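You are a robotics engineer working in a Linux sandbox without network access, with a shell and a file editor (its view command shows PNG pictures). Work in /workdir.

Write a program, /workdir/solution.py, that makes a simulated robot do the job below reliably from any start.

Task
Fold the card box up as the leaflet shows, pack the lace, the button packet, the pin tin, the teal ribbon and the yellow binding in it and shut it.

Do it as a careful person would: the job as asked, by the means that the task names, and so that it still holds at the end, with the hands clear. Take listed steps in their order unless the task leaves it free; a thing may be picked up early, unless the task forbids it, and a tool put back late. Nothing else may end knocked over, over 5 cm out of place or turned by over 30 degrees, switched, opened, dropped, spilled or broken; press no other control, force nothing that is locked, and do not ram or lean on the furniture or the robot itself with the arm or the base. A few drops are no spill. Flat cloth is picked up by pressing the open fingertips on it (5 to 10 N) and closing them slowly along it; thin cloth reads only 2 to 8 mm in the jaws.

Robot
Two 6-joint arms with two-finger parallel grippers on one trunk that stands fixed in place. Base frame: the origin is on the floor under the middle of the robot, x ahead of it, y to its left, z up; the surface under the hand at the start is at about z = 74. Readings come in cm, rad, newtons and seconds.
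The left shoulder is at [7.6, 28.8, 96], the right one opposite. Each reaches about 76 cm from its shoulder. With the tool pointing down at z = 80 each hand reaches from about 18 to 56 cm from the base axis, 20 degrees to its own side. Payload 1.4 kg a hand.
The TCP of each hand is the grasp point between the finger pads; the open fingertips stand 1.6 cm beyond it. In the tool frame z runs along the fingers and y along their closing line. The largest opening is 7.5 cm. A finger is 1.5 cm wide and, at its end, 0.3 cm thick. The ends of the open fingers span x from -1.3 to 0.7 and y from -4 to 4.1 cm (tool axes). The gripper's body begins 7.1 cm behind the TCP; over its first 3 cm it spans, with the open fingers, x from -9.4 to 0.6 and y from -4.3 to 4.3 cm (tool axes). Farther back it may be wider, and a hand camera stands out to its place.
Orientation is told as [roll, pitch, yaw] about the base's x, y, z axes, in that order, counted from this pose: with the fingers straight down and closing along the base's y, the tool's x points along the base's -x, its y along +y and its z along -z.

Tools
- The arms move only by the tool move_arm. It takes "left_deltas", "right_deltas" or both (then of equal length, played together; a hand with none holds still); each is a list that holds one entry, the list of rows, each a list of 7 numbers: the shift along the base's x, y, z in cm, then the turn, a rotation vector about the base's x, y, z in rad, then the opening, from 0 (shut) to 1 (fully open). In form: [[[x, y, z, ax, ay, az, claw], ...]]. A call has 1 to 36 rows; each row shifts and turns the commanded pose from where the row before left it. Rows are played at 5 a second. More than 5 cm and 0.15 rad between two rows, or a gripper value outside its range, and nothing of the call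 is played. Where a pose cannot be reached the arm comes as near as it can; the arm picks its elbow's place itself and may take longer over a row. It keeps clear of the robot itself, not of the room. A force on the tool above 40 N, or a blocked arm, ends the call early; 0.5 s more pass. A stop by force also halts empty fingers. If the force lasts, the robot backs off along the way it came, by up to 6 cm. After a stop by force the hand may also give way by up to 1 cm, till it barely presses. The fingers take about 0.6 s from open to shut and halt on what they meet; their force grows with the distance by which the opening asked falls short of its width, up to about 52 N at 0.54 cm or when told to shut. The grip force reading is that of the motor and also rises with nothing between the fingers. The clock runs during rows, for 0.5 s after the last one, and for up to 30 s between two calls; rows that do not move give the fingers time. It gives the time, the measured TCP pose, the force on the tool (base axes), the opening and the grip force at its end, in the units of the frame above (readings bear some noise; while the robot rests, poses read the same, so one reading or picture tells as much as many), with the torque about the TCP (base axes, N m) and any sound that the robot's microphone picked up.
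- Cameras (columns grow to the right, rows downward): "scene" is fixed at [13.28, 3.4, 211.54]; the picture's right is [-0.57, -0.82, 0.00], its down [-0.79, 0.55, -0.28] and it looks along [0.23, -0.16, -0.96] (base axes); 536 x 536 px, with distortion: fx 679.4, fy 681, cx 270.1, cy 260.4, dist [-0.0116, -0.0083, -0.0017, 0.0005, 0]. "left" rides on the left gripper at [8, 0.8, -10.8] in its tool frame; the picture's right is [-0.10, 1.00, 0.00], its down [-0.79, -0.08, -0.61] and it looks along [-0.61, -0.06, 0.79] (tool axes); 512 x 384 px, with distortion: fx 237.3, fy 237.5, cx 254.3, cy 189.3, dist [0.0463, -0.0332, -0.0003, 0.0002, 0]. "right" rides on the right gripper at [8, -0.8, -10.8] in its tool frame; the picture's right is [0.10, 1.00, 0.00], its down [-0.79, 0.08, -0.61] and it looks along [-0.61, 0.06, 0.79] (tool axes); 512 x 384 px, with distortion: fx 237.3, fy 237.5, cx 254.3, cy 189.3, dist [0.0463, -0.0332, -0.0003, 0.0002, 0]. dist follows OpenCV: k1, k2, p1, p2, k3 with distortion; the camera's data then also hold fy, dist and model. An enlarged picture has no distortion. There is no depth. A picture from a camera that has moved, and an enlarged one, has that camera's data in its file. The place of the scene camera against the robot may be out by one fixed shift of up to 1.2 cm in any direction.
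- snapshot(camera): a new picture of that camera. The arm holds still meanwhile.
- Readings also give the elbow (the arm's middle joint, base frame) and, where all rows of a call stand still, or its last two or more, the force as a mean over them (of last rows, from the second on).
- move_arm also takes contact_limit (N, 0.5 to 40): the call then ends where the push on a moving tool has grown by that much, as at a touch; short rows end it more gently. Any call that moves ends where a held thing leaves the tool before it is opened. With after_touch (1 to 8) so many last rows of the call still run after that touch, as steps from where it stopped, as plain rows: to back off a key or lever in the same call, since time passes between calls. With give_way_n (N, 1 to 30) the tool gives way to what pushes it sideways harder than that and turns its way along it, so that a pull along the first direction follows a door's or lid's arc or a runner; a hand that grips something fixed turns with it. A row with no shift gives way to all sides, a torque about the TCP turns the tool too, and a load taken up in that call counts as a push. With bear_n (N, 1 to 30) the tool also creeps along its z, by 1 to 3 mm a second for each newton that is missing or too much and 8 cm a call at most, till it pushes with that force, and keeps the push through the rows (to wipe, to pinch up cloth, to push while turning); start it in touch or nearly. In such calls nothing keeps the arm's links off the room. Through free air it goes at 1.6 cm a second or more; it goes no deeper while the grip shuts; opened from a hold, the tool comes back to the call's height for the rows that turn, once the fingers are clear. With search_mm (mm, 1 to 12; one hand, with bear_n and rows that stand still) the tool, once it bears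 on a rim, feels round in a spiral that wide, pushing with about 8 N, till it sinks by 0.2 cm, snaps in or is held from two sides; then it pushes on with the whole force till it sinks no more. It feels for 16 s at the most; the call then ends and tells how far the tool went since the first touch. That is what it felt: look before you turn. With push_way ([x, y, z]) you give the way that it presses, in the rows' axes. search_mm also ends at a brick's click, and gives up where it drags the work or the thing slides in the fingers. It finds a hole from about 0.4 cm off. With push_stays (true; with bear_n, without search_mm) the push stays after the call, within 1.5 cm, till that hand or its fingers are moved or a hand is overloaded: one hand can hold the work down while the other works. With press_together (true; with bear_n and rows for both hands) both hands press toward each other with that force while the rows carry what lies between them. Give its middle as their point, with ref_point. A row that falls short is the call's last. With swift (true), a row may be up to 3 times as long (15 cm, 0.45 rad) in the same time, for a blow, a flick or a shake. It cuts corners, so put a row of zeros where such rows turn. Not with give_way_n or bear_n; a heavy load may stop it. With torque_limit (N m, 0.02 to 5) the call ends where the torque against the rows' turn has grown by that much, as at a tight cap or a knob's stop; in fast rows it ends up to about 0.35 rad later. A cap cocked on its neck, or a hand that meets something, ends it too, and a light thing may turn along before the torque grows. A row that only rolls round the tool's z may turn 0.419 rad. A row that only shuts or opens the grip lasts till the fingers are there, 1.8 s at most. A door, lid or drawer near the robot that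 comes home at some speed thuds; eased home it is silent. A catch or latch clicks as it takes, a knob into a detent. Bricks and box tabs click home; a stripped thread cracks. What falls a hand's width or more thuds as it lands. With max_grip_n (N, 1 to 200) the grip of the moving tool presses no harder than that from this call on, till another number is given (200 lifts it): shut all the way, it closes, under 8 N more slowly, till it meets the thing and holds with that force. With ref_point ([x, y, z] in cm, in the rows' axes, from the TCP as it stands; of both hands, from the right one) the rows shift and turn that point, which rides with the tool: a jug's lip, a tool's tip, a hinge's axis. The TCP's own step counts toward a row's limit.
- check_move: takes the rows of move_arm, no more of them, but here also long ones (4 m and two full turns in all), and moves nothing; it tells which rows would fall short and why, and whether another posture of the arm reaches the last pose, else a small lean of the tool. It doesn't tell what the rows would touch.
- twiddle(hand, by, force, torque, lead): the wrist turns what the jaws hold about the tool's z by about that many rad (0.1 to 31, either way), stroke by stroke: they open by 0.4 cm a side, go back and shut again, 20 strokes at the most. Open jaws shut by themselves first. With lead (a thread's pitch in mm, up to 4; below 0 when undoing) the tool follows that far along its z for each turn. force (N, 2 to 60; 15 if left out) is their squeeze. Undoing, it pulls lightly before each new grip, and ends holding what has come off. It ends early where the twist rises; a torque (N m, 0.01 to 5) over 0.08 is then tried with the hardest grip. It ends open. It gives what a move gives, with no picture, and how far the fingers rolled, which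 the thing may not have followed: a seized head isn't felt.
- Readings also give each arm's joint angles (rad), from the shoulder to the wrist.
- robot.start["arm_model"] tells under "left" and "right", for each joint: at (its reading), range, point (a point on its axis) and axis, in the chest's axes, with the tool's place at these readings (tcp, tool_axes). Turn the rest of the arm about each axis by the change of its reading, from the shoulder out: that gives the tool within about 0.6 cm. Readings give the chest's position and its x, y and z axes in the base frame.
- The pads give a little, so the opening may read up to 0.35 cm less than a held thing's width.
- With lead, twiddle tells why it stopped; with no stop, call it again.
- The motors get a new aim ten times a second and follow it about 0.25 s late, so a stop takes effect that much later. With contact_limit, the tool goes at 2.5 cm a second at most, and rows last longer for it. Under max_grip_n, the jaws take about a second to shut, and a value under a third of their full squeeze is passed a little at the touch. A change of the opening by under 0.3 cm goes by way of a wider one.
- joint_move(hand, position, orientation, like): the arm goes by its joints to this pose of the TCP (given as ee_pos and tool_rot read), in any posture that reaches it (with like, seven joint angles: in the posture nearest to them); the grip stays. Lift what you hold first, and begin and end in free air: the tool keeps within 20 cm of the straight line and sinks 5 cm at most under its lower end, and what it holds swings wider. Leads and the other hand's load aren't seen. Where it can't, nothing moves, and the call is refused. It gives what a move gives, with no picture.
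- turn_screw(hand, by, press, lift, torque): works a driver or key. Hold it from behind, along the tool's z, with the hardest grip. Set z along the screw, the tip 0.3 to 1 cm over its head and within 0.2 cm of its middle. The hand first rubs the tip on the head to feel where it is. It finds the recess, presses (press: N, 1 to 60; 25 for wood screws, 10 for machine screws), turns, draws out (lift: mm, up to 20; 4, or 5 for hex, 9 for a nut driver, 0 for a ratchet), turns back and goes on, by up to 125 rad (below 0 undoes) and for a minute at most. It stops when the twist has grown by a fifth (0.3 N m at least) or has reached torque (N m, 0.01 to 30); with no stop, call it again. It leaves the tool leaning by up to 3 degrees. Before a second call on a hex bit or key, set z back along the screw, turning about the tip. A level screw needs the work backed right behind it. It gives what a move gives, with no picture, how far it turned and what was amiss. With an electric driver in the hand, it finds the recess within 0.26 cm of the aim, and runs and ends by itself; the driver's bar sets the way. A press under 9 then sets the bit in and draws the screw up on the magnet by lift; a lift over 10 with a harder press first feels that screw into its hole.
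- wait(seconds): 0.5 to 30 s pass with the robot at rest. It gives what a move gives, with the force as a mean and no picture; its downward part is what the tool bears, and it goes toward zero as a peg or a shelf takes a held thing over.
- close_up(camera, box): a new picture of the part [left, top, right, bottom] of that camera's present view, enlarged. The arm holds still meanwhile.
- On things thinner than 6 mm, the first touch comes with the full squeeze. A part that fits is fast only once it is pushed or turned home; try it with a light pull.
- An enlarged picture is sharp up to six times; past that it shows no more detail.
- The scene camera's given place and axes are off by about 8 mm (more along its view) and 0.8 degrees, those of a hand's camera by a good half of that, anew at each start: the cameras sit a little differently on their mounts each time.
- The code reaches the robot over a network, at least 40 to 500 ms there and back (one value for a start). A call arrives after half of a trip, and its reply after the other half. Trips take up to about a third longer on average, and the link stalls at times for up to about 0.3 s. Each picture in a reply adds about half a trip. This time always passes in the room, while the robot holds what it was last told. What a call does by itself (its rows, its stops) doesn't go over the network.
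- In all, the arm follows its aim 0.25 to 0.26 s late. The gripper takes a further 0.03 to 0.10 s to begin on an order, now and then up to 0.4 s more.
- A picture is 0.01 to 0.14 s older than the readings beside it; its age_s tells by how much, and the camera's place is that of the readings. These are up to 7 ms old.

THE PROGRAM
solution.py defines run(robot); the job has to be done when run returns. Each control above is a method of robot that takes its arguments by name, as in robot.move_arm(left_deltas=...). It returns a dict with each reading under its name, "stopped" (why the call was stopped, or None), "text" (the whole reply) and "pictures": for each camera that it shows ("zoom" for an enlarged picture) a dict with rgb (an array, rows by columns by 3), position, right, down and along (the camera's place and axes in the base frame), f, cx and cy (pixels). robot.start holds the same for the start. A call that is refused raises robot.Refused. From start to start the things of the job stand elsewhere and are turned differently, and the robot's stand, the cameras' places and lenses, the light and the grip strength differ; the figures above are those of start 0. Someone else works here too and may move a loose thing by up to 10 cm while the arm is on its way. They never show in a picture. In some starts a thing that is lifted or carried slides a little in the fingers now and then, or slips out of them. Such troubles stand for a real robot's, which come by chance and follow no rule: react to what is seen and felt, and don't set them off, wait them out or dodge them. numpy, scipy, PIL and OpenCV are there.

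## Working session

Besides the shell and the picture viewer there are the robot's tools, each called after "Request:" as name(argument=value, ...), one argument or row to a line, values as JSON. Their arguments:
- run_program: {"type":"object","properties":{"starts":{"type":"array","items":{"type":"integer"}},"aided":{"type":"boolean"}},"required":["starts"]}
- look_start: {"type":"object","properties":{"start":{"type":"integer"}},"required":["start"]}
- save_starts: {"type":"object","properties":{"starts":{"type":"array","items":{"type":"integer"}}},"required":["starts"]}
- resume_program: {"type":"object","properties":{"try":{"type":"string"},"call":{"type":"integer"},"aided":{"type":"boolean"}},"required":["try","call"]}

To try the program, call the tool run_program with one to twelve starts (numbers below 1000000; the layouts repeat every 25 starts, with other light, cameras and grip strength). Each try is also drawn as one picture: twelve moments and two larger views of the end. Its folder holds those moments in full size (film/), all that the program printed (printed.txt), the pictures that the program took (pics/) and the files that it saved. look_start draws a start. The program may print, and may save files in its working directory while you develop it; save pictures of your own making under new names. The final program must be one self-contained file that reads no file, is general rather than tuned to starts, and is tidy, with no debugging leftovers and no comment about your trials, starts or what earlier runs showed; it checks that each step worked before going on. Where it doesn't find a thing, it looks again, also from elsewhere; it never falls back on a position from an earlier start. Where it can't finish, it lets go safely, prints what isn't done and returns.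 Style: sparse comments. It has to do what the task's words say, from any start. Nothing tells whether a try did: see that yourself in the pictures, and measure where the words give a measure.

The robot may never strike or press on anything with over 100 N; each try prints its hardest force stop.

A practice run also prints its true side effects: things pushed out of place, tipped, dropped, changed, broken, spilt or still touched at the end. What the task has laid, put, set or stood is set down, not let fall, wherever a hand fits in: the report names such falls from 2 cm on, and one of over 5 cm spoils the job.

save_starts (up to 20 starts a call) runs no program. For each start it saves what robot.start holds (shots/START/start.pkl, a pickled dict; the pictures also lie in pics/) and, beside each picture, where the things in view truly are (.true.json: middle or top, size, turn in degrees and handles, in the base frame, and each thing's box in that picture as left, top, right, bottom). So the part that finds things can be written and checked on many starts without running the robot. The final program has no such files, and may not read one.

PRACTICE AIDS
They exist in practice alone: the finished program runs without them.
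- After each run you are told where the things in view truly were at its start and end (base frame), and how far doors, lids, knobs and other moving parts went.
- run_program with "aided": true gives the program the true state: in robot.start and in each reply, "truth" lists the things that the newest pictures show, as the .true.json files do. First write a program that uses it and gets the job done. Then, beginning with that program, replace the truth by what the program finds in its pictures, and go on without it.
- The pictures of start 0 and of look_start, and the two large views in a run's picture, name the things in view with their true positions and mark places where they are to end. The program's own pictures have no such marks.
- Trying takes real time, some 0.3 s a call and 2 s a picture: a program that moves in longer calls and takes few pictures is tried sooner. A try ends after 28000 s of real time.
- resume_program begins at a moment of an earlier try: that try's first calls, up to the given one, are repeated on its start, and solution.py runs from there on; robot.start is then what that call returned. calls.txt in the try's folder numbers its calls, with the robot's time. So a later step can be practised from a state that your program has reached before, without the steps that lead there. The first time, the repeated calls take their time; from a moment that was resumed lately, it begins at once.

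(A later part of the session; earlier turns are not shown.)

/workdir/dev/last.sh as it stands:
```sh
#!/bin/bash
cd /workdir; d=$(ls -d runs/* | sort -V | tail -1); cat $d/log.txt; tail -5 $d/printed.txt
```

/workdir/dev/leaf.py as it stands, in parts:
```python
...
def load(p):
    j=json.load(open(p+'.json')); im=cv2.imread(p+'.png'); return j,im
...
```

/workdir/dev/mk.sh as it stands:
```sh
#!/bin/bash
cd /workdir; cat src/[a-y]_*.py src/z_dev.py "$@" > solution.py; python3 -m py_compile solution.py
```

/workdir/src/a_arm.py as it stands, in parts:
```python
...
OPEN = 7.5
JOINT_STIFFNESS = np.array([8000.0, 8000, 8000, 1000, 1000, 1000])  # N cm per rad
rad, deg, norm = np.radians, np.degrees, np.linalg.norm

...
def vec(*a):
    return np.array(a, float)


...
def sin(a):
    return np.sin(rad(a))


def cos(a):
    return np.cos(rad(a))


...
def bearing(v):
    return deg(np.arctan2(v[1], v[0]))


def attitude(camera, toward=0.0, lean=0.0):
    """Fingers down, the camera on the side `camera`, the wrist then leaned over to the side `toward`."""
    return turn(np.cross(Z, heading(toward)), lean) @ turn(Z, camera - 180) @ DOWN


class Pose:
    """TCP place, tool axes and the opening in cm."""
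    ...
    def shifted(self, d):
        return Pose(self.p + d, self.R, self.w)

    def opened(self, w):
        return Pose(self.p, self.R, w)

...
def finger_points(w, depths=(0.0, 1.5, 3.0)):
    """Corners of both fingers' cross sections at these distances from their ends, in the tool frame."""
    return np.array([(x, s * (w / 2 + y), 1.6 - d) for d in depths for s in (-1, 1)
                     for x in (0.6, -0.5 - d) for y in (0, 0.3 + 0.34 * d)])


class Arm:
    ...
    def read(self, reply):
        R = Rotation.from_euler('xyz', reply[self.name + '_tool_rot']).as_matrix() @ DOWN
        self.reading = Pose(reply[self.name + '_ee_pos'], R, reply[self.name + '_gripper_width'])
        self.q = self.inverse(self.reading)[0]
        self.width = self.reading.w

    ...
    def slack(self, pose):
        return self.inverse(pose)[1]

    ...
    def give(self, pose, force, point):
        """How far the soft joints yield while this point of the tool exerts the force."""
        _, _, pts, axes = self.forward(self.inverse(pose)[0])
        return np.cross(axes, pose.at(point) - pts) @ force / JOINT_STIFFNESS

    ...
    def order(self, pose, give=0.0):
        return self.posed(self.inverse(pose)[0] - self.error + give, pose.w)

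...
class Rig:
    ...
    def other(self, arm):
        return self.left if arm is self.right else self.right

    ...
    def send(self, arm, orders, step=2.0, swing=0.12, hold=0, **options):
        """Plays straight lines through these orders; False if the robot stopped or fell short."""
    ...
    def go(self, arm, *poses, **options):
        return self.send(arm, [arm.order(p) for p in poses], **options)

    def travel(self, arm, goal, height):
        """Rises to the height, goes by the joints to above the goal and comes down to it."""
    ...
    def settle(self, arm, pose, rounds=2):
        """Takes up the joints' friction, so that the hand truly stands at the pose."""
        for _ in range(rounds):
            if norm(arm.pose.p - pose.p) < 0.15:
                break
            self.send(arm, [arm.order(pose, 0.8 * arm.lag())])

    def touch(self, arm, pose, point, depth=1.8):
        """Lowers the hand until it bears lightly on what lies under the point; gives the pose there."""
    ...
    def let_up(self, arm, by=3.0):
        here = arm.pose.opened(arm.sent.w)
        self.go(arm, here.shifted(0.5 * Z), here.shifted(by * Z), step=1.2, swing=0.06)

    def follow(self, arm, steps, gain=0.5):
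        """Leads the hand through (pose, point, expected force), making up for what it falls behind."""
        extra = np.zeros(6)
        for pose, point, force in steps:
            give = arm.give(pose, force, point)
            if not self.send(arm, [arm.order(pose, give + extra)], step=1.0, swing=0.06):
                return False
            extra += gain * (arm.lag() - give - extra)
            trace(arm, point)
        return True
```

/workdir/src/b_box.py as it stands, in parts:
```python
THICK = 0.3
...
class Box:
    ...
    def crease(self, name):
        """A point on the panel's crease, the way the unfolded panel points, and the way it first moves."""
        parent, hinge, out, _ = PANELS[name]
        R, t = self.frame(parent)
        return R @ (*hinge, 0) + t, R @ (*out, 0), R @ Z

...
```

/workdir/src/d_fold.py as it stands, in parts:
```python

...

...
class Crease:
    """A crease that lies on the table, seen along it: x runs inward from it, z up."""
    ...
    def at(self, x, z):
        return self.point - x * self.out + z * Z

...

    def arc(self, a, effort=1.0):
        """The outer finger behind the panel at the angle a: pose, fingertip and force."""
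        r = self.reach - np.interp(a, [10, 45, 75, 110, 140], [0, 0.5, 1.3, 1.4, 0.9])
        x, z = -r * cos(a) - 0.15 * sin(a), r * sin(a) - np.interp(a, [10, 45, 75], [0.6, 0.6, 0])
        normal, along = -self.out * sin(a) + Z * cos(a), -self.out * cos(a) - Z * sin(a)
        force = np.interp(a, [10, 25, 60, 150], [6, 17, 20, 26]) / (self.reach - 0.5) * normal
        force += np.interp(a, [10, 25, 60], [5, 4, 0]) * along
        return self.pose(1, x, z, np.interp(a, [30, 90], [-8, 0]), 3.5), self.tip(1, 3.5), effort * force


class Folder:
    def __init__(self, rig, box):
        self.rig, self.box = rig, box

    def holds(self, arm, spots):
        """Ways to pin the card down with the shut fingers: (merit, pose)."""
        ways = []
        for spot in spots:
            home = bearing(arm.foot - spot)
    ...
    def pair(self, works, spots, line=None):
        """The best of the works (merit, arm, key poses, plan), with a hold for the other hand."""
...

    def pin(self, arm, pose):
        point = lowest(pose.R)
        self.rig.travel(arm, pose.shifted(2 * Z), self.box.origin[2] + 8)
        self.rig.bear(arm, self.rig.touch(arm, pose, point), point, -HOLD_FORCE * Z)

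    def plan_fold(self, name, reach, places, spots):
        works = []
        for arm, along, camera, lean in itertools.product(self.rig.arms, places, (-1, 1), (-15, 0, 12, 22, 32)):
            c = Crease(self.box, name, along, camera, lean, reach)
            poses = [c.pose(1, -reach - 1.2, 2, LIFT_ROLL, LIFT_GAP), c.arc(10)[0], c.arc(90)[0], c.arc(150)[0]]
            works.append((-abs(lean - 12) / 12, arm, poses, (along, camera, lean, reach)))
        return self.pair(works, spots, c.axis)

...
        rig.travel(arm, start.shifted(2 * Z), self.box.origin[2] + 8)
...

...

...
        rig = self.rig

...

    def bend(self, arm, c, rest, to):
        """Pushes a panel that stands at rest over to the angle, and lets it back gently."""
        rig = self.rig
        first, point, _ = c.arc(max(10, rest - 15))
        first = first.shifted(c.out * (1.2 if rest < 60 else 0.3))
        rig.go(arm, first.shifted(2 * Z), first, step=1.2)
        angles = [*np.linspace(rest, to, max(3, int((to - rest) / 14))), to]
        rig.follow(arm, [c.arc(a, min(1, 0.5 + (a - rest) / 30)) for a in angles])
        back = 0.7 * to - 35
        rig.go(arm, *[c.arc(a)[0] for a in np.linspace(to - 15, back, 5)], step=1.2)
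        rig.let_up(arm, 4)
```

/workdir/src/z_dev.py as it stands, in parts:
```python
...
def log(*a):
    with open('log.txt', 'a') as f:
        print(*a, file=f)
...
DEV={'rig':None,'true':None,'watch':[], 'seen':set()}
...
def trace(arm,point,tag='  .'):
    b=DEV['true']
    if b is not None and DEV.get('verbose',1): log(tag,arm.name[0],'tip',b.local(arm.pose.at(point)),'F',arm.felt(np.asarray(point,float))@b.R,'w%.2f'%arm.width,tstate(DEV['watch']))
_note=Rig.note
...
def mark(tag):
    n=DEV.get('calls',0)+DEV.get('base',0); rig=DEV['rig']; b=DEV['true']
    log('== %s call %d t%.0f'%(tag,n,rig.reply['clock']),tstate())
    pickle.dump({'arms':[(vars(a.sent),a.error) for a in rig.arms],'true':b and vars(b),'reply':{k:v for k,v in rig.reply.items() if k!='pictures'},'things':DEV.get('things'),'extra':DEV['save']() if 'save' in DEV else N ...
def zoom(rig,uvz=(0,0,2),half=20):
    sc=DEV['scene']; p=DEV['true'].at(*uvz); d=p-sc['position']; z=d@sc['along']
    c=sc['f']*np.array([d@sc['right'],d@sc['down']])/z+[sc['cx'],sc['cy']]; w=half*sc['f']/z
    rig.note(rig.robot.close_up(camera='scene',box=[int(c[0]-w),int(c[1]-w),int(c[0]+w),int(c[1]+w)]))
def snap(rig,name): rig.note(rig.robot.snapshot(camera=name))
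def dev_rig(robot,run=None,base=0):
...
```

View /tmp/a.png

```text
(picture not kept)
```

View /workdir/start0/pics/000_scene.png

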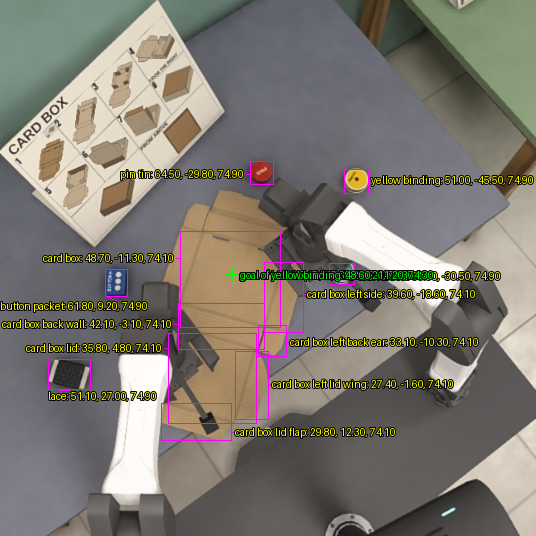

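```bash
cd /workdir; python3 - <<'E'
import re
s=open('src/d_fold.py').read()
a=s.index('    def lift(self'); b=s.index('    def bend(self')
s=s[:a]+'''    def lift(self, arm, c, to=45, push=13.0):
        """Gets a flat panel off the table: the pad presses on its edge and takes it along upward."""
        rig, tip = self.rig, c.tip(1, LIFT_GAP)
        start = c.pose(1, -c.reach - 1.2, -0.15, LIFT_ROLL, LIFT_GAP)
        rig.travel(arm, start.shifted(2 * Z), self.box.origin[2] + 8)
        level = rig.touch(arm, start, tip).at(tip)[2] - start.at(tip)[2]
        trace(arm, tip, 'touch')
        edge = c.pose(1, -c.reach, level - 0.15, LIFT_ROLL, LIFT_GAP)
        rig.send(arm, [arm.order(edge, arm.give(edge, -f * c.out - 4 * Z, tip)) for f in (0, 6, push)], step=0.8, swing=0.05)
        trace(arm, tip, 'slide')
        off = (arm.pose.at(tip) - edge.at(tip)) @ c.out * c.out

        def step(a, push, effort=1.0):
            pose = c.pose(1, -c.reach * cos(a), level - 0.15 + c.reach * sin(a), LIFT_ROLL, LIFT_GAP).shifted(off)
            normal, along = -c.out * sin(a) + Z * cos(a), -c.out * cos(a) - Z * sin(a)
            return pose, tip, push * along + effort * np.interp(a, [0, 25, 60], [0, 17, 20]) / c.reach * normal
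        rig.follow(arm, [step(a, push) for a in np.linspace(5, to, 6)])
        pose = step(to, 0)[0]
        rig.go(arm, pose, pose.shifted(c.out * 2 - 0.5 * Z), step=1.2, swing=0.08)
        trace(arm, tip, 'off')

    def drag(self, arm, goal, along=0.0):
        """Takes the near wall between the fingers and slides the blank to where the goal lies."""
        rig = self.rig

        def grip(box, camera, lean, w):
            return Crease(box, 'near wall', along, camera, lean, 4.8).pose(0, 0, 2.2, 0, w)
        _, camera, lean = max((min(4, *(arm.slack(grip(b, camera, lean, 0)) for b in (self.box, goal))) - lean / 20, camera, lean)
                              for camera in (-1, 1) for lean in (0, 15, 30))
        here, there = grip(self.box, camera, lean, 4), grip(goal, camera, lean, 0)
        rig.travel(arm, here, self.box.origin[2] + 8)
        rig.settle(arm, here)
        rig.go(arm, here.opened(0), hold=2)
        rig.go(arm, there, step=1.0, swing=0.04)
        rig.settle(arm, there)
        rig.send(arm, [arm.sent.opened(4)], hold=1)
        rig.let_up(arm, 5)

'''+s[b:]
s=s.replace("HOLD_FORCE = 22.0","HOLD_FORCE = 27.0\nLIFT_GAP, LIFT_ROLL = 3.5, -12.0")
s=s.replace("poses = [c.pose(1, -reach - 1.2, 0, -5, OPEN), c.pinch(22)[0], c.arc(10)[0]","poses = [c.pose(1, -reach - 1.2, 2, LIFT_ROLL, LIFT_GAP), c.arc(10)[0]")
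a=s.index('    def pinch(self'); b=s.index('class Folder')
s=s[:a].rstrip()+'\n\n\n'+s[b:]
open('src/d_fold.py','w').write(s)
E
cat > dev/f1.py <<'E'
def run(robot):
    rig=dev_rig(robot,'018',98); box=DEV['true']; fo=Folder(rig,box)
    log({k:v['centre'] for k,v in DEV['things'].items() if 'centre' in v})
    rig.let_up(rig.right,6); rig.let_up(rig.left,7)
    rig.travel(rig.right,Pose(vec(33,-28,90),attitude(200)),84)
    fo.drag(rig.left,Box(vec(38,-8,74),0))
    rig.travel(rig.left,Pose(vec(33,25,90),attitude(150)),84)
    snap(rig,'scene'); mark('dragged')
    spots=[box.at(u,v,.3) for u in (-5,-2.5,0,3) for v in (-5,0,5,10)]
    arm,plan,hold=fo.plan_fold('far wall',4.8,(-5,0,5),spots); log(plan)
    c=Crease(box,'far wall',*plan); DEV['watch']=['far wall','far front ear']
    rig.travel(arm,c.pose(1,-6,6,-5,3.5),82)
    fo.pin(rig.other(arm),hold); snap(rig,arm.name); mark('pinned')
    fo.lift(arm,c); snap(rig,arm.name); mark('lifted')
    if box.angle['far wall']<6: return
    fo.bend(arm,c,box.angle['far wall'],145); snap(rig,arm.name); mark('bent')
    rig.let_up(rig.other(arm),7)
E
dev/mk.sh dev/f1.py
```

```text
(no output)
```

Request:
resume_program(
  try="018_start14",
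  call=98,
  aided=true,
)

```text
start 14: the program ran to its end; ended at 245 s after 32 calls; force stops 0; side effects: trim box is still touched; picture: runs/021_start14/film.png
truly, at the start (base frame, cm): card box middle [40.1, -4.6, 74.1], turned 10.0 degrees; lace middle [35.9, 34.5, 74.9], turned 166.0 degrees; card box inside top [40.1, -4.4, 74.3], turned 10.0 degrees; button packet middle [62.3, 33.9, 74.9], turned -16.0 degrees; pin tin middle [60.5, -25.9, 74.9], turned -12.0 degrees; teal ribbon middle [42.0, -30.7, 74.9], turned 151.0 degrees; yellow binding middle [49.5, -43.3, 74.9], turned 73.0 degrees; card box left back ear middle [26.9, 3.7, 74.1], turned to 0.0 degrees (shut 90.0, open 0.0); card box left lid wing middle [26.0, 14.1, 74.1], turned to 0.0 degrees (shut 90.0, open 0.0); card box back wall middle [38.2, 5.8, 74.1], turned to -0.0 degrees (shut 90.0, open 0.0); card box left side middle [28.7, -6.6, 74.1], turned to 0.0 degrees (shut 90.0, open 0.0); card box lid middle [36.4, 15.7, 74.1], turned to 0.0 degrees (shut 90.0, open 0.0); card box left front ear middle [30.6, -17.2, 74.1], turned to -0.0 degrees (shut 90.0, open 0.0); card box front wall middle [42.0, -15.0, 74.1], turned to -0.0 degrees (shut 90.0, open 0.0); card box wall top middle [42.5, -17.7, 74.1], turned to -0.0 degrees (shut 90.0, open 0.0); card box lid flap middle [34.7, 25.2, 74.1], turned to 0.0 degrees (shut 90.0, open 0.0)
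truly, at the end (base frame, cm): card box middle [37.2, -7.6, 74.1], turned 5.0 degrees; lace middle [35.9, 34.5, 74.9], turned 166.0 degrees; card box inside top [37.1, -7.4, 74.3], turned 5.0 degrees; button packet middle [62.3, 33.9, 74.9], turned -16.0 degrees; pin tin middle [60.5, -25.9, 74.9], turned -12.0 degrees; teal ribbon middle [42.0, -30.7, 74.9], turned 151.0 degrees; yellow binding middle [49.5, -43.3, 74.9], turned 73.0 degrees; card box left side middle [27.9, -8.4, 76.6], turned to 85.8 degrees (shut 90.0, open 0.0); card box right side middle [48.7, -6.6, 74.3], turned to 3.3 degrees (shut 90.0, open 0.0); card box right front ear middle [49.6, -17.3, 74.3], turned to 0.1 degrees (shut 90.0, open 0.0); card box back wall middle [36.2, 2.9, 74.1], turned to 0.0 degrees (shut 90.0, open 0.0); card box front wall middle [38.1, -18.1, 74.2], turned to 0.1 degrees (shut 90.0, open 0.0); card box left back ear middle [25.7, 1.6, 76.4], turned to -29.6 degrees (shut 90.0, open 0.0); card box left front ear middle [27.3, -18.8, 76.4], turned to -29.3 degrees (shut 90.0, open 0.0); card box wall top middle [38.3, -20.9, 74.2], turned to 0.0 degrees (shut 90.0, open 0.0); card box right back ear middle [47.8, 3.9, 74.3], turned to 0.2 degrees (shut 90.0, open 0.0)
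truly, parts that move: card box left back ear turns from 90 (shut) to 0 (open) degrees: 0 at the start, -29.7 to 0 on the way, -29.6 at the end; card box left lid wing turns from 90 (shut) to 0 (open) degrees: 0 at the start, 0 to 0.4 on the way, 0.4 at the end; card box back wall turns from 90 (shut) to 0 (open) degrees: -0 at the start, -0.1 to 0.1 on the way, 0 at the end; card box left side turns from 90 (shut) to 0 (open) degrees: 0 at the start, 0 to 90 on the way, 85.8 at the end; card box lid turns from 90 (shut) to 0 (open) degrees: 0 at the start, -0.1 to 0 on the way, 0 at the end; card box left front ear turns from 90 (shut) to 0 (open) degrees: -0 at the start, -29.7 to -0 on the way, -29.3 at the end; card box front wall turns from 90 (shut) to 0 (open) degrees: -0 at the start, -0 to 0.1 on the way, 0.1 at the end; card box wall top turns from 90 (shut) to 0 (open) degrees: -0 at the start, -0 to -0 on the way, 0 at the end
```

```bash
cd /workdir; dev/last.sh
```

```text
{'button packet': [62.3, 33.9, 74.9], 'pin tin': [60.5, -25.9, 74.9], 'teal ribbon': [42.0, -30.7, 74.9], 'yellow binding': [49.5, -43.3, 74.9]}
== dragged call 112 t211 (37.3 -7.1 6) nW86 nF-29 nB-30?
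pair right hold [-3.09  0.15  1.88] [ 0.29 -0.37 -0.88] room 3.5 merit 1.8
(5, -1, -15, 4.8)
== pinned call 119 t229 (37.5 -7.3 6) nW86 nF-29 nB-30
touch r tip [15.18 -4.86  0.3 ] F [ 0.39  0.97 -2.97] w3.47 (37.5 -7.3 6) fW0 fF0
slide r tip [13.37 -4.89  0.18] F [-12.48   0.21  -4.03] w3.60 (37.5 -7.3 6) fW0 fF0
  . r tip [13.35 -4.91  0.34] F [-12.97   0.18   0.45] w3.62 (37.4 -7.4 6) fW0 fF0
  . r tip [13.25 -5.05  0.62] F [-13.07   0.23   1.22] w3.62 (37.3 -7.4 6) fW4 fF0
  . r tip [13.24 -4.95  1.23] F [-13.04   0.51   1.26] w3.60 (37.1 -7.5 5) fW11 fF0
NOTE ['stopped in row 1 (right hand): the arm was blocked (hand on something outside); the commanded pose is now the measured one']
off r tip [12.82 -4.32  3.27] F [ 2.22  0.4  -1.03] w3.50 (37.2 -7.6 5) fW3 fF0
== lifted call 130 t244 (37.2 -7.6 5) nW86 fW3 nF-29 nB-30
```

```bash
cd /workdir; ls runs/021*; tail -8 runs/021*/calls.txt | cut -c1-600; grep -l blocked runs/*/log.txt; python3 - <<'E'
import pickle,numpy as np
exec(open('src/a_arm.py').read())
s=pickle.load(open('shots/14/start.pkl','rb'))
a=Arm('right',s); print(a.offset,a.upper,a.fore,a.wrist,a.hand, np.degrees(a.limits))
E
```

```text
calls.txt
film
film.png
log.txt
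pics
printed.txt
solution.py
state112.pkl
state119.pkl
state130.pkl
123 234.5 s move_arm
124 238.1 s move_arm
125 239.2 s move_arm
126 240.1 s move_arm
127 241.0 s move_arm
128 242.5 s move_arm
129 244.3 s move_arm
130 244.4 s snapshot
runs/020_start14/log.txt
runs/021_start14/log.txt
1.9952938148495454 26.39985535564456 25.22751869337463 7.402063471816007 [ 4.39983548  0.         16.6198498 ] [[-148.0001551   173.00002258]
 [ -88.0000148   118.00008495]
 [   2.00019566  175.00021824]
 [ -88.0000148    88.0000148 ]
 [   2.00019566  178.00022526]
 [-118.00008495  118.00008495]]
```

```bash
cd /workdir; sed -i "s/'w%.2f'%arm.width,tstate/'w%.2f lag%.2f %.1f'%(arm.width,np.abs(arm.lag()).max(),norm(arm.sent.p-arm.reading.p)),tstate/" src/z_dev.py
cat > dev/f1.py <<'E'
def run(robot):
    rig=dev_rig(robot,'021',119); box=DEV['true']; fo=Folder(rig,box); arm=rig.right
    c=Crease(box,'far wall',5,-1,-15,4.8); DEV['watch']=['far wall','far front ear']
    fo.lift(arm,c,40,10.5); snap(rig,arm.name); mark('lifted')
    if box.angle['far wall']<6: return
    fo.bend(arm,c,box.angle['far wall'],145); snap(rig,arm.name); mark('bent')
    rig.let_up(rig.other(arm),7); snap(rig,'scene'); mark('free')
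E
dev/mk.sh dev/f1.py
```

```text
(no output)
```

Request:
resume_program(
  try="021_start14",
  call=119,
  aided=true,
)

```text
start 14: the program ran to its end; ended at 246 s after 14 calls; force stops 0; side effects: trim box is still touched; picture: runs/022_start14/film.png
truly, at the start (base frame, cm): card box middle [40.1, -4.6, 74.1], turned 10.0 degrees; lace middle [35.9, 34.5, 74.9], turned 166.0 degrees; card box inside top [40.1, -4.4, 74.3], turned 10.0 degrees; button packet middle [62.3, 33.9, 74.9], turned -16.0 degrees; pin tin middle [60.5, -25.9, 74.9], turned -12.0 degrees; teal ribbon middle [42.0, -30.7, 74.9], turned 151.0 degrees; yellow binding middle [49.5, -43.3, 74.9], turned 73.0 degrees; card box left back ear middle [26.9, 3.7, 74.1], turned to 0.0 degrees (shut 90.0, open 0.0); card box left lid wing middle [26.0, 14.1, 74.1], turned to 0.0 degrees (shut 90.0, open 0.0); card box back wall middle [38.2, 5.8, 74.1], turned to -0.0 degrees (shut 90.0, open 0.0); card box left side middle [28.7, -6.6, 74.1], turned to 0.0 degrees (shut 90.0, open 0.0); card box lid middle [36.4, 15.7, 74.1], turned to 0.0 degrees (shut 90.0, open 0.0); card box left front ear middle [30.6, -17.2, 74.1], turned to -0.0 degrees (shut 90.0, open 0.0); card box front wall middle [42.0, -15.0, 74.1], turned to -0.0 degrees (shut 90.0, open 0.0); card box wall top middle [42.5, -17.7, 74.1], turned to -0.0 degrees (shut 90.0, open 0.0); card box lid flap middle [34.7, 25.2, 74.1], turned to 0.0 degrees (shut 90.0, open 0.0)
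truly, at the end (base frame, cm): card box middle [37.4, -7.4, 74.1], turned 6.0 degrees; lace middle [35.9, 34.5, 74.9], turned 166.0 degrees; card box inside top [37.4, -7.2, 74.3], turned 6.0 degrees; button packet middle [62.3, 33.9, 74.9], turned -16.0 degrees; pin tin middle [60.5, -25.9, 74.9], turned -12.0 degrees; teal ribbon middle [42.0, -30.7, 74.9], turned 151.0 degrees; yellow binding middle [49.5, -43.3, 74.9], turned 73.0 degrees; card box left side middle [28.1, -8.4, 76.6], turned to 85.9 degrees (shut 90.0, open 0.0); card box right side middle [48.9, -6.2, 74.3], turned to 3.9 degrees (shut 90.0, open 0.0); card box right front ear middle [50.0, -16.9, 74.3], turned to 0.1 degrees (shut 90.0, open 0.0); card box back wall middle [36.3, 3.1, 74.1], turned to 0.1 degrees (shut 90.0, open 0.0); card box left back ear middle [25.8, 1.6, 76.4], turned to -29.6 degrees (shut 90.0, open 0.0); card box front wall middle [38.5, -17.9, 74.2], turned to 0.0 degrees (shut 90.0, open 0.0); card box left front ear middle [27.8, -18.8, 76.4], turned to -29.3 degrees (shut 90.0, open 0.0); card box wall top middle [38.8, -20.7, 74.2], turned to 0.0 degrees (shut 90.0, open 0.0); card box right back ear middle [47.8, 4.2, 74.3], turned to 0.2 degrees (shut 90.0, open 0.0)
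truly, parts that move: card box left back ear turns from 90 (shut) to 0 (open) degrees: 0 at the start, -29.7 to 0 on the way, -29.6 at the end; card box left lid wing turns from 90 (shut) to 0 (open) degrees: 0 at the start, 0 to 0.4 on the way, 0.4 at the end; card box back wall turns from 90 (shut) to 0 (open) degrees: -0 at the start, -0.1 to 0.1 on the way, 0.1 at the end; card box left side turns from 90 (shut) to 0 (open) degrees: 0 at the start, 0 to 90 on the way, 85.9 at the end; card box lid turns from 90 (shut) to 0 (open) degrees: 0 at the start, -0.1 to 0 on the way, 0 at the end; card box left front ear turns from 90 (shut) to 0 (open) degrees: -0 at the start, -29.7 to -0 on the way, -29.3 at the end; card box front wall turns from 90 (shut) to 0 (open) degrees: -0 at the start, -0 to 0.1 on the way, 0 at the end; card box wall top turns from 90 (shut) to 0 (open) degrees: -0 at the start, -0 to -0 on the way, 0 at the end
```

```bash
cd /workdir; dev/last.sh
```

```text
touch r tip [15.44 -4.94  0.31] F [ 0.28  0.7  -2.84] w3.51 lag0.04 1.1 (37.5 -7.3 6) fW0 fF0
slide r tip [13.5  -5.03  0.23] F [-9.9   0.06 -4.12] w3.56 lag0.24 7.7 (37.5 -7.3 6) fW0 fF0
  . r tip [13.47 -5.01  0.43] F [-10.63  -0.25   0.65] w3.59 lag0.25 7.3 (37.5 -7.3 6) fW1 fF0
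  . r tip [13.43 -5.02  0.8 ] F [-10.98  -0.55   1.46] w3.59 lag0.28 7.4 (37.5 -7.3 6) fW6 fF0
  . r tip [13.28 -5.04  1.38] F [-11.28  -0.47   1.69] w3.61 lag0.29 7.5 (37.5 -7.4 6) fW13 fF0
  . r tip [13.2  -5.09  1.92] F [-11.65  -0.46   1.82] w3.61 lag0.31 7.7 (37.4 -7.4 6) fW19 fF0
  . r tip [ 5.86 -5.47  2.84] F [-2.24  1.12 -1.08] w3.53 lag0.06 1.3 (37.4 -7.4 6) fW4 fF0
  . r tip [ 7.54 -5.11  2.36] F [-0.06  0.17 -0.04] w3.53 lag0.01 0.1 (37.4 -7.4 6) fW4 fF0
off r tip [14.65 -4.74  3.15] F [-0.12 -0.14 -0.55] w3.53 lag0.02 0.3 (37.4 -7.4 6) fW4 fF0
== lifted call 133 t246 (37.4 -7.4 6) nW86 fW4 nF-29 nB-30
```

```bash
cd /workdir; python3 - <<'E'
s=open('src/d_fold.py').read()
a=s.index('    def arc(self'); b=s.index('class Folder')
s=s[:a]+'''    def on_edge(self, a, push, effort=1.0):
        """The outer pad pressed on the edge of the panel at the angle a: pose, fingertip and force."""
        normal, along = -self.out * sin(a) + Z * cos(a), -self.out * cos(a) - Z * sin(a)
        moment = np.interp(a, [0, 10, 25, 60, 150], [0, 10, 17, 20, 26])
        pose = self.pose(1, -self.reach * cos(a), self.reach * sin(a) - 0.15, LIFT_ROLL, LIFT_GAP)
        return pose, self.tip(1, LIFT_GAP), push * along + effort * moment / self.reach * normal

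    def arc(self, a, effort=1.0):
        """The outer finger behind the panel at the angle a."""
        r = self.reach - np.interp(a, [25, 45, 75, 110, 140], [0, 0.4, 1.3, 1.4, 0.9])
        x, z = -r * cos(a) - 0.15 * sin(a), max(-0.15, r * sin(a) - np.interp(a, [25, 45, 75], [0.6, 0.6, 0]))
        _, tip, force = self.on_edge(a, np.interp(a, [25, 60], [6, 0]), effort * self.reach / (self.reach - 0.5))
        return self.pose(1, x, z, np.interp(a, [45, 100], [LIFT_ROLL, 0]), LIFT_GAP), tip, force


'''+s[b:]
a=s.index('    def lift(self'); b=s.index('    def drag(self')
s=s[:a]+'''    def meet_edge(self, arm, c, first):
        """Comes down beside the panel and slides along the table to its edge."""
        rig, (edge, tip, _) = self.rig, c.on_edge(0, 0)
        start = edge.shifted(1.2 * c.out)
        rig.travel(arm, start.shifted(2 * Z), self.box.origin[2] + (8 if first else 3))
        level = rig.touch(arm, start, tip).at(tip)[2] - start.at(tip)[2]
        trace(arm, tip, 'touch')
        edge = edge.shifted(level * Z)
        rig.send(arm, [arm.order(edge, arm.give(edge, -f * c.out - 5 * Z, tip)) for f in (0, 7)], step=0.8, swing=0.05)
        trace(arm, tip, 'slide')
        found = arm.pose.at(tip) - edge.at(tip)
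        c.point = c.point + (level + found[2]) * Z + found @ c.out * c.out

    def loosen(self, arm, c):
        """Takes the edge of a flat panel up by friction, so that it stays a little off the table."""
        self.rig.follow(arm, [c.on_edge(a, 10.5) for a in (0, 7, 13, 18, 20)])
        self.rig.send(arm, [arm.order(pose, arm.give(pose, force, tip))
                            for pose, tip, force in (c.on_edge(10, 6, 0), c.on_edge(3, -2, 0))], step=1.0, swing=0.06)
        trace(arm, c.on_edge(0, 0)[1], 'back')

    def bend(self, arm, c, rest, to):
        """Pushes the panel over to the angle, and lets it back gently."""
        rig = self.rig
        angles = [a for a in (10, 17, 25, 35, 45, 60, 75, 90, 105, 120, 133, 145, 155) if rest < a < to - 3] + [to, to]
        if not rig.follow(arm, [c.arc(a) for a in angles]):
            rig.let_up(arm, 2)
            return False
        rig.go(arm, *[c.arc(a)[0] for a in np.linspace(to - 15, 0.7 * to - 35, 5)], step=1.2)
        rig.let_up(arm, 4)
        return True

'''+s[b:]
a=s.rindex('    def bend(self'); s=s[:a].rstrip()+'\n'
open('src/d_fold.py','w').write(s)
s=open('src/a_arm.py').read()
a=s.index('    def follow(self')
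s=s[:a]+'''    def follow(self, arm, steps, gain=0.5):
        """Leads the hand through (pose, point, expected force), making up for what it falls behind.
        False if it is stopped, or overshoots because nothing resists."""
        extra = np.zeros(6)
        for pose, point, force in steps:
            give = arm.give(pose, force, point)
            lag = give + extra
            if not self.send(arm, [arm.order(pose, lag * min(1, MOST_LAG / max(1e-6, np.abs(lag).max())))], step=1.0, swing=0.06):
                return False
            trace(arm, point)
            if (arm.pose.at(point) - pose.at(point)) @ force > 2.0 * norm(force):
                return False
            extra += gain * (arm.lag() - give - extra)
        return True
'''
s=s.replace("rad, deg, norm =","MOST_LAG = 0.28  # rad; beyond this the robot takes the arm for blocked\nrad, deg, norm =")
open('src/a_arm.py','w').write(s)
E
cat > dev/f1.py <<'E'
def run(robot):
    rig=dev_rig(robot,'021',119); box=DEV['true']; fo=Folder(rig,box); arm=rig.right
    c=Crease(box,'far wall',5,-1,-15,4.8); DEV['watch']=['far wall','far front ear']
    fo.meet_edge(arm,c,True); fo.loosen(arm,c); mark('loosened')
    for k in range(2):
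        fo.meet_edge(arm,c,False)
        if fo.bend(arm,c,0,145): break
    snap(rig,arm.name); mark('bent')
    rig.let_up(rig.other(arm),7); snap(rig,'scene'); mark('free')
E
dev/mk.sh dev/f1.py
```

```text
(no output)
```

Request:
resume_program(
  try="021_start14",
  call=119,
  aided=true,
)

```text
start 14: the program ran to its end; ended at 273 s after 35 calls; force stops 0; side effects: none; picture: runs/023_start14/film.png
truly, at the start (base frame, cm): card box middle [40.1, -4.6, 74.1], turned 10.0 degrees; lace middle [35.9, 34.5, 74.9], turned 166.0 degrees; card box inside top [40.1, -4.4, 74.3], turned 10.0 degrees; button packet middle [62.3, 33.9, 74.9], turned -16.0 degrees; pin tin middle [60.5, -25.9, 74.9], turned -12.0 degrees; teal ribbon middle [42.0, -30.7, 74.9], turned 151.0 degrees; yellow binding middle [49.5, -43.3, 74.9], turned 73.0 degrees; card box left back ear middle [26.9, 3.7, 74.1], turned to 0.0 degrees (shut 90.0, open 0.0); card box left lid wing middle [26.0, 14.1, 74.1], turned to 0.0 degrees (shut 90.0, open 0.0); card box back wall middle [38.2, 5.8, 74.1], turned to -0.0 degrees (shut 90.0, open 0.0); card box left side middle [28.7, -6.6, 74.1], turned to 0.0 degrees (shut 90.0, open 0.0); card box lid middle [36.4, 15.7, 74.1], turned to 0.0 degrees (shut 90.0, open 0.0); card box left front ear middle [30.6, -17.2, 74.1], turned to -0.0 degrees (shut 90.0, open 0.0); card box front wall middle [42.0, -15.0, 74.1], turned to -0.0 degrees (shut 90.0, open 0.0); card box wall top middle [42.5, -17.7, 74.1], turned to -0.0 degrees (shut 90.0, open 0.0); card box lid flap middle [34.7, 25.2, 74.1], turned to 0.0 degrees (shut 90.0, open 0.0)
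truly, at the end (base frame, cm): card box middle [37.4, -7.3, 74.1], turned 6.0 degrees; lace middle [35.9, 34.5, 74.9], turned 166.0 degrees; card box inside top [37.4, -7.1, 74.3], turned 6.0 degrees; button packet middle [62.3, 33.9, 74.9], turned -16.0 degrees; pin tin middle [60.5, -25.9, 74.9], turned -12.0 degrees; teal ribbon middle [42.0, -30.7, 74.9], turned 151.0 degrees; yellow binding middle [49.5, -43.3, 74.9], turned 73.0 degrees; card box left side middle [28.1, -8.2, 76.6], turned to 85.8 degrees (shut 90.0, open 0.0); card box right side middle [47.0, -6.3, 76.5], turned to 77.0 degrees (shut 90.0, open 0.0); card box right front ear middle [48.2, -16.9, 76.5], turned to -1.3 degrees (shut 90.0, open 0.0); card box left back ear middle [25.7, 1.7, 76.4], turned to -29.6 degrees (shut 90.0, open 0.0); card box back wall middle [36.3, 3.3, 74.1], turned to 0.0 degrees (shut 90.0, open 0.0); card box front wall middle [38.5, -17.8, 74.2], turned to 0.0 degrees (shut 90.0, open 0.0); card box left front ear middle [27.8, -18.7, 76.4], turned to -29.3 degrees (shut 90.0, open 0.0); card box wall top middle [38.8, -20.5, 74.2], turned to 0.0 degrees (shut 90.0, open 0.0); card box right back ear middle [46.0, 4.2, 76.5], turned to -1.3 degrees (shut 90.0, open 0.0)
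truly, parts that move: card box left back ear turns from 90 (shut) to 0 (open) degrees: 0 at the start, -29.6 to 0 on the way, -29.6 at the end; card box left lid wing turns from 90 (shut) to 0 (open) degrees: 0 at the start, 0 to 0 on the way, 0 at the end; card box back wall turns from 90 (shut) to 0 (open) degrees: -0 at the start, -0 to 0.1 on the way, 0 at the end; card box left side turns from 90 (shut) to 0 (open) degrees: 0 at the start, 0 to 85.9 on the way, 85.8 at the end; card box lid turns from 90 (shut) to 0 (open) degrees: 0 at the start, 0 to 0 on the way, 0 at the end; card box left front ear turns from 90 (shut) to 0 (open) degrees: -0 at the start, -29.4 to -0 on the way, -29.3 at the end; card box front wall turns from 90 (shut) to 0 (open) degrees: -0 at the start, -0 to -0 on the way, 0 at the end; card box wall top turns from 90 (shut) to 0 (open) degrees: -0 at the start, -0 to -0 on the way, 0 at the end
```

```bash
cd /workdir; dev/last.sh
```

```text
touch r tip [15.37 -4.98  0.31] F [ 0.38  0.78 -2.91] w3.51 lag0.04 1.1 (37.5 -7.3 6) fW0 fF0
slide r tip [13.65 -5.13  0.23] F [-6.58  0.25 -5.13] w3.52 lag0.16 5.9 (37.5 -7.3 6) fW0 fF0
  . r tip [13.49 -5.04  0.33] F [-10.17   0.21  -0.52] w3.58 lag0.25 7.2 (37.5 -7.3 6) fW0 fF0
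  . r tip [13.5  -5.07  0.42] F [-10.47  -0.07   1.01] w3.58 lag0.26 7.1 (37.5 -7.3 6) fW2 fF0
  . r tip [13.47 -5.03  0.83] F [-10.78  -0.32   1.61] w3.58 lag0.28 7.2 (37.5 -7.3 6) fW6 fF0
  . r tip [13.42 -5.06  1.14] F [-11.1   -0.5    2.11] w3.59 lag0.29 7.4 (37.5 -7.3 6) fW10 fF0
  . r tip [13.29 -5.06  1.54] F [-10.97  -0.21   1.81] w3.59 lag0.28 7.3 (37.5 -7.4 6) fW15 fF0
back r tip [15.18 -5.    0.58] F [-0.12 -0.04  0.72] w3.46 lag0.03 0.3 (37.5 -7.4 6) fW1 fF0
== loosened call 131 t245 (37.5 -7.4 6) nW86 fW1 nF-29 nB-30
touch r tip [15.2  -4.91  0.31] F [ 0.06  0.65 -2.24] w3.51 lag0.02 0.9 (37.5 -7.4 6) fW1 fF0
slide r tip [13.53 -5.13  0.21] F [-6.71  0.4  -5.1 ] w3.56 lag0.19 6.0 (37.5 -7.4 6) fW1 fF0
  . r tip [13.57 -5.03  0.49] F [-6.44  0.18  1.45] w3.53 lag0.17 4.4 (37.5 -7.4 6) fW3 fF0
  . r tip [13.53 -5.04  0.95] F [-7.03  0.16  1.89] w3.53 lag0.19 4.7 (37.5 -7.4 6) fW8 fF0
  . r tip [13.38 -5.05  1.45] F [-7.84  0.1   2.47] w3.57 lag0.21 5.2 (37.5 -7.4 6) fW14 fF0
  . r tip [13.32 -5.03  1.91] F [-7.7  -0.22  3.65] w3.57 lag0.20 5.0 (37.5 -7.4 6) fW19 fF0
  . r tip [12.75 -5.06  3.08] F [-7.04  0.32  2.67] w3.56 lag0.18 4.6 (37.5 -7.4 6) fW35 fF0
  . r tip [11.21 -4.88  4.49] F [-5.49  1.05  0.75] w3.55 lag0.14 3.8 (37.5 -7.4 6) fW62 fF0
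  . r tip [ 9.32 -4.79  4.79] F [-4.63  1.84 -3.03] w3.54 lag0.11 4.1 (37.5 -7.4 6) fW85 fF0
  . r tip [ 7.37 -4.66  3.76] F [-3.56  1.22 -3.38] w3.53 lag0.08 3.6 (37.4 -7.4 6) fW117 fF0
  . r tip [ 6.39 -4.69  3.07] F [-2.86  0.62 -3.53] w3.53 lag0.08 3.3 (37.4 -7.4 6) fW135 fF-1
  . r tip [ 6.37 -4.75  2.98] F [-2.75  0.2  -4.11] w3.51 lag0.08 3.6 (37.4 -7.4 6) fW135 fF-2
  . r tip [ 6.32 -4.79  2.96] F [-2.55  0.02 -5.05] w3.53 lag0.08 3.9 (37.4 -7.4 6) fW136 fF-2
  . r tip [ 6.69 -4.86  2.58] F [-3.13 -0.41 -4.79] w3.54 lag0.10 4.5 (37.4 -7.4 6) fW136 fF-3
  . r tip [ 6.66 -4.87  2.56] F [-3.95 -0.76 -3.9 ] w3.56 lag0.13 4.8 (37.4 -7.4 6) fW136 fF-3
== bent call 152 t268 (37.4 -7.4 6) nW86 fW77 nF-29 fF-1 nB-30 fB-1
== free call 154 t273 (37.4 -7.3 6) nW86 fW77 nF-29 fF-1 nB-30 fB-1
```

```bash
cd /workdir; cat >> src/d_fold.py <<'E'

    def ear_arc(self, name, R, angles):
        """Poses of the shut fingers that push the ear's upper edge to these angles."""
        hinge, out, normal = self.box.crease(name)
        up = np.cross(out, normal)
        hinge = hinge + 4.3 * up * np.sign(up[2])
        section = finger_points(0, [1.6]) @ R.T
        middle = section.mean(0)
        poses = []
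        for a in angles:
            n = normal * cos(a) - out * sin(a)
            at = hinge + 3.5 * (out * cos(a) + normal * sin(a)) - n * (THICK / 2 + ((section - middle) @ n).max())
            poses.append(Pose(at - middle, R))
        return poses

    def plan_ears(self, names, spots):
        works = []
        for arm in self.rig.arms:
            home = bearing(arm.foot - self.box.crease(names[0])[0])
            for camera, toward, lean in itertools.product((-60, 0, 60), (-45, 0, 45), (0, 10, 20)):
                R = attitude(home + camera, home + toward, lean)
                poses = [p for name in names for p in self.ear_arc(name, R, (-45, 45, 130))]
                works.append((-lean / 10 - abs(camera) / 100, arm, poses, R))
        return self.pair(works, spots)

    def tuck_ear(self, arm, name, R, to):
        rig, start = self.rig, self.box.angle[name] - 25
        poses = self.ear_arc(name, R, np.linspace(start, to, 9))
        rig.travel(arm, poses[0], self.box.origin[2] + 7)
        rig.go(arm, *poses, step=1.0)
        rig.settle(arm, poses[-1])
        trace(arm, vec(0, 0, 1.6), 'ear')
        rig.go(arm, *self.ear_arc(name, R, np.linspace(to, to - 65, 4)), step=1.0)
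        rig.let_up(arm, 4)
E
sed -i 's/def pin(self, arm, pose):/def pin(self, arm, pose, force=HOLD_FORCE):/; s/point, -HOLD_FORCE \* Z)/point, -force * Z)/' src/d_fold.py
cat > dev/f1.py <<'E'
def run(robot):
    rig=dev_rig(robot,'023',154); box=DEV['true']; fo=Folder(rig,box)
    for end,s,tos in (('front',1,(120,135)),('back',-1,(120,135))):
        names=['near %s ear'%end,'far %s ear'%end]; DEV['watch']=names+['near wall','far wall']
        rig.travel(rig.right,Pose(vec(33,-25,88),attitude(200)),84); rig.travel(rig.left,Pose(vec(33,15,88),attitude(150)),84)
        arm,R,hold=fo.plan_ears(names,[box.at(u,s*v,.3) for u in (-3,0,3) for v in (2,5)]); log(R[:,0],R[:,2])
        fo.pin(rig.other(arm),hold,15)
        for name,to in zip(names,tos):
            fo.tuck_ear(arm,name,R,to); snap(rig,arm.name); mark(name)
        rig.let_up(rig.other(arm),7)
    rig.travel(rig.right,Pose(vec(28,-35,88),attitude(200)),84); rig.travel(rig.left,Pose(vec(28,35,88),attitude(150)),84)
    zoom(rig); mark('ears')
E
dev/mk.sh dev/f1.py
```

```text
(no output)
```

Request:
resume_program(
  try="023_start14",
  call=154,
  aided=true,
)

```text
start 14: the program ran to its end; ended at 363 s after 48 calls; force stops 0; side effects: none; picture: runs/024_start14/film.png
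truly, at the start (base frame, cm): card box middle [40.1, -4.6, 74.1], turned 10.0 degrees; lace middle [35.9, 34.5, 74.9], turned 166.0 degrees; card box inside top [40.1, -4.4, 74.3], turned 10.0 degrees; button packet middle [62.3, 33.9, 74.9], turned -16.0 degrees; pin tin middle [60.5, -25.9, 74.9], turned -12.0 degrees; teal ribbon middle [42.0, -30.7, 74.9], turned 151.0 degrees; yellow binding middle [49.5, -43.3, 74.9], turned 73.0 degrees; card box left back ear middle [26.9, 3.7, 74.1], turned to 0.0 degrees (shut 90.0, open 0.0); card box left lid wing middle [26.0, 14.1, 74.1], turned to 0.0 degrees (shut 90.0, open 0.0); card box back wall middle [38.2, 5.8, 74.1], turned to -0.0 degrees (shut 90.0, open 0.0); card box left side middle [28.7, -6.6, 74.1], turned to 0.0 degrees (shut 90.0, open 0.0); card box lid middle [36.4, 15.7, 74.1], turned to 0.0 degrees (shut 90.0, open 0.0); card box left front ear middle [30.6, -17.2, 74.1], turned to -0.0 degrees (shut 90.0, open 0.0); card box front wall middle [42.0, -15.0, 74.1], turned to -0.0 degrees (shut 90.0, open 0.0); card box wall top middle [42.5, -17.7, 74.1], turned to -0.0 degrees (shut 90.0, open 0.0); card box lid flap middle [34.7, 25.2, 74.1], turned to 0.0 degrees (shut 90.0, open 0.0)
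truly, at the end (base frame, cm): card box middle [38.4, -7.6, 74.2], turned 1.0 degrees; lace middle [35.9, 34.5, 74.9], turned 166.0 degrees; card box inside top [38.4, -7.5, 74.3], turned 1.0 degrees; button packet middle [62.3, 33.9, 74.9], turned -16.0 degrees; pin tin middle [60.5, -25.9, 74.9], turned -12.0 degrees; teal ribbon middle [42.0, -30.7, 74.9], turned 151.0 degrees; yellow binding middle [49.5, -43.3, 74.9], turned 73.0 degrees; card box lid flap middle [37.7, 22.6, 74.2], turned to 0.0 degrees (shut 90.0, open 0.0); card box inner wall middle [38.7, -23.6, 74.2], turned to -0.0 degrees (shut 90.0, open 0.0); card box left front ear middle [31.5, -17.5, 76.7], turned to 49.4 degrees (shut 90.0, open 0.0); card box wall top middle [38.7, -21.0, 74.2], turned to 0.2 degrees (shut 90.0, open 0.0); card box front wall middle [38.6, -18.2, 74.2], turned to 0.0 degrees (shut 90.0, open 0.0); card box left lid wing middle [27.4, 13.1, 74.2], turned to 0.4 degrees (shut 90.0, open 0.0); card box right front ear middle [45.6, -16.5, 77.1], turned to 66.6 degrees (shut 90.0, open 0.0); card box lid middle [37.9, 13.0, 74.1], turned to 0.0 degrees (shut 90.0, open 0.0); card box left side middle [29.1, -7.8, 76.6], turned to 86.2 degrees (shut 90.0, open 0.0)
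truly, parts that move: card box left back ear turns from 90 (shut) to 0 (open) degrees: 0 at the start, -29.6 to 0 on the way, -27 at the end; card box left lid wing turns from 90 (shut) to 0 (open) degrees: 0 at the start, 0 to 0.4 on the way, 0.4 at the end; card box back wall turns from 90 (shut) to 0 (open) degrees: -0 at the start, -0 to 0.1 on the way, -0 at the end; card box left side turns from 90 (shut) to 0 (open) degrees: 0 at the start, 0 to 92.7 on the way, 86.2 at the end; card box lid turns from 90 (shut) to 0 (open) degrees: 0 at the start, -0.1 to 0 on the way, 0 at the end; card box left front ear turns from 90 (shut) to 0 (open) degrees: -0 at the start, -29.4 to 96.5 on the way, 49.4 at the end; card box front wall turns from 90 (shut) to 0 (open) degrees: -0 at the start, -0.1 to -0 on the way, 0 at the end; card box wall top turns from 90 (shut) to 0 (open) degrees: -0 at the start, -0 to 0.2 on the way, 0.2 at the end
```

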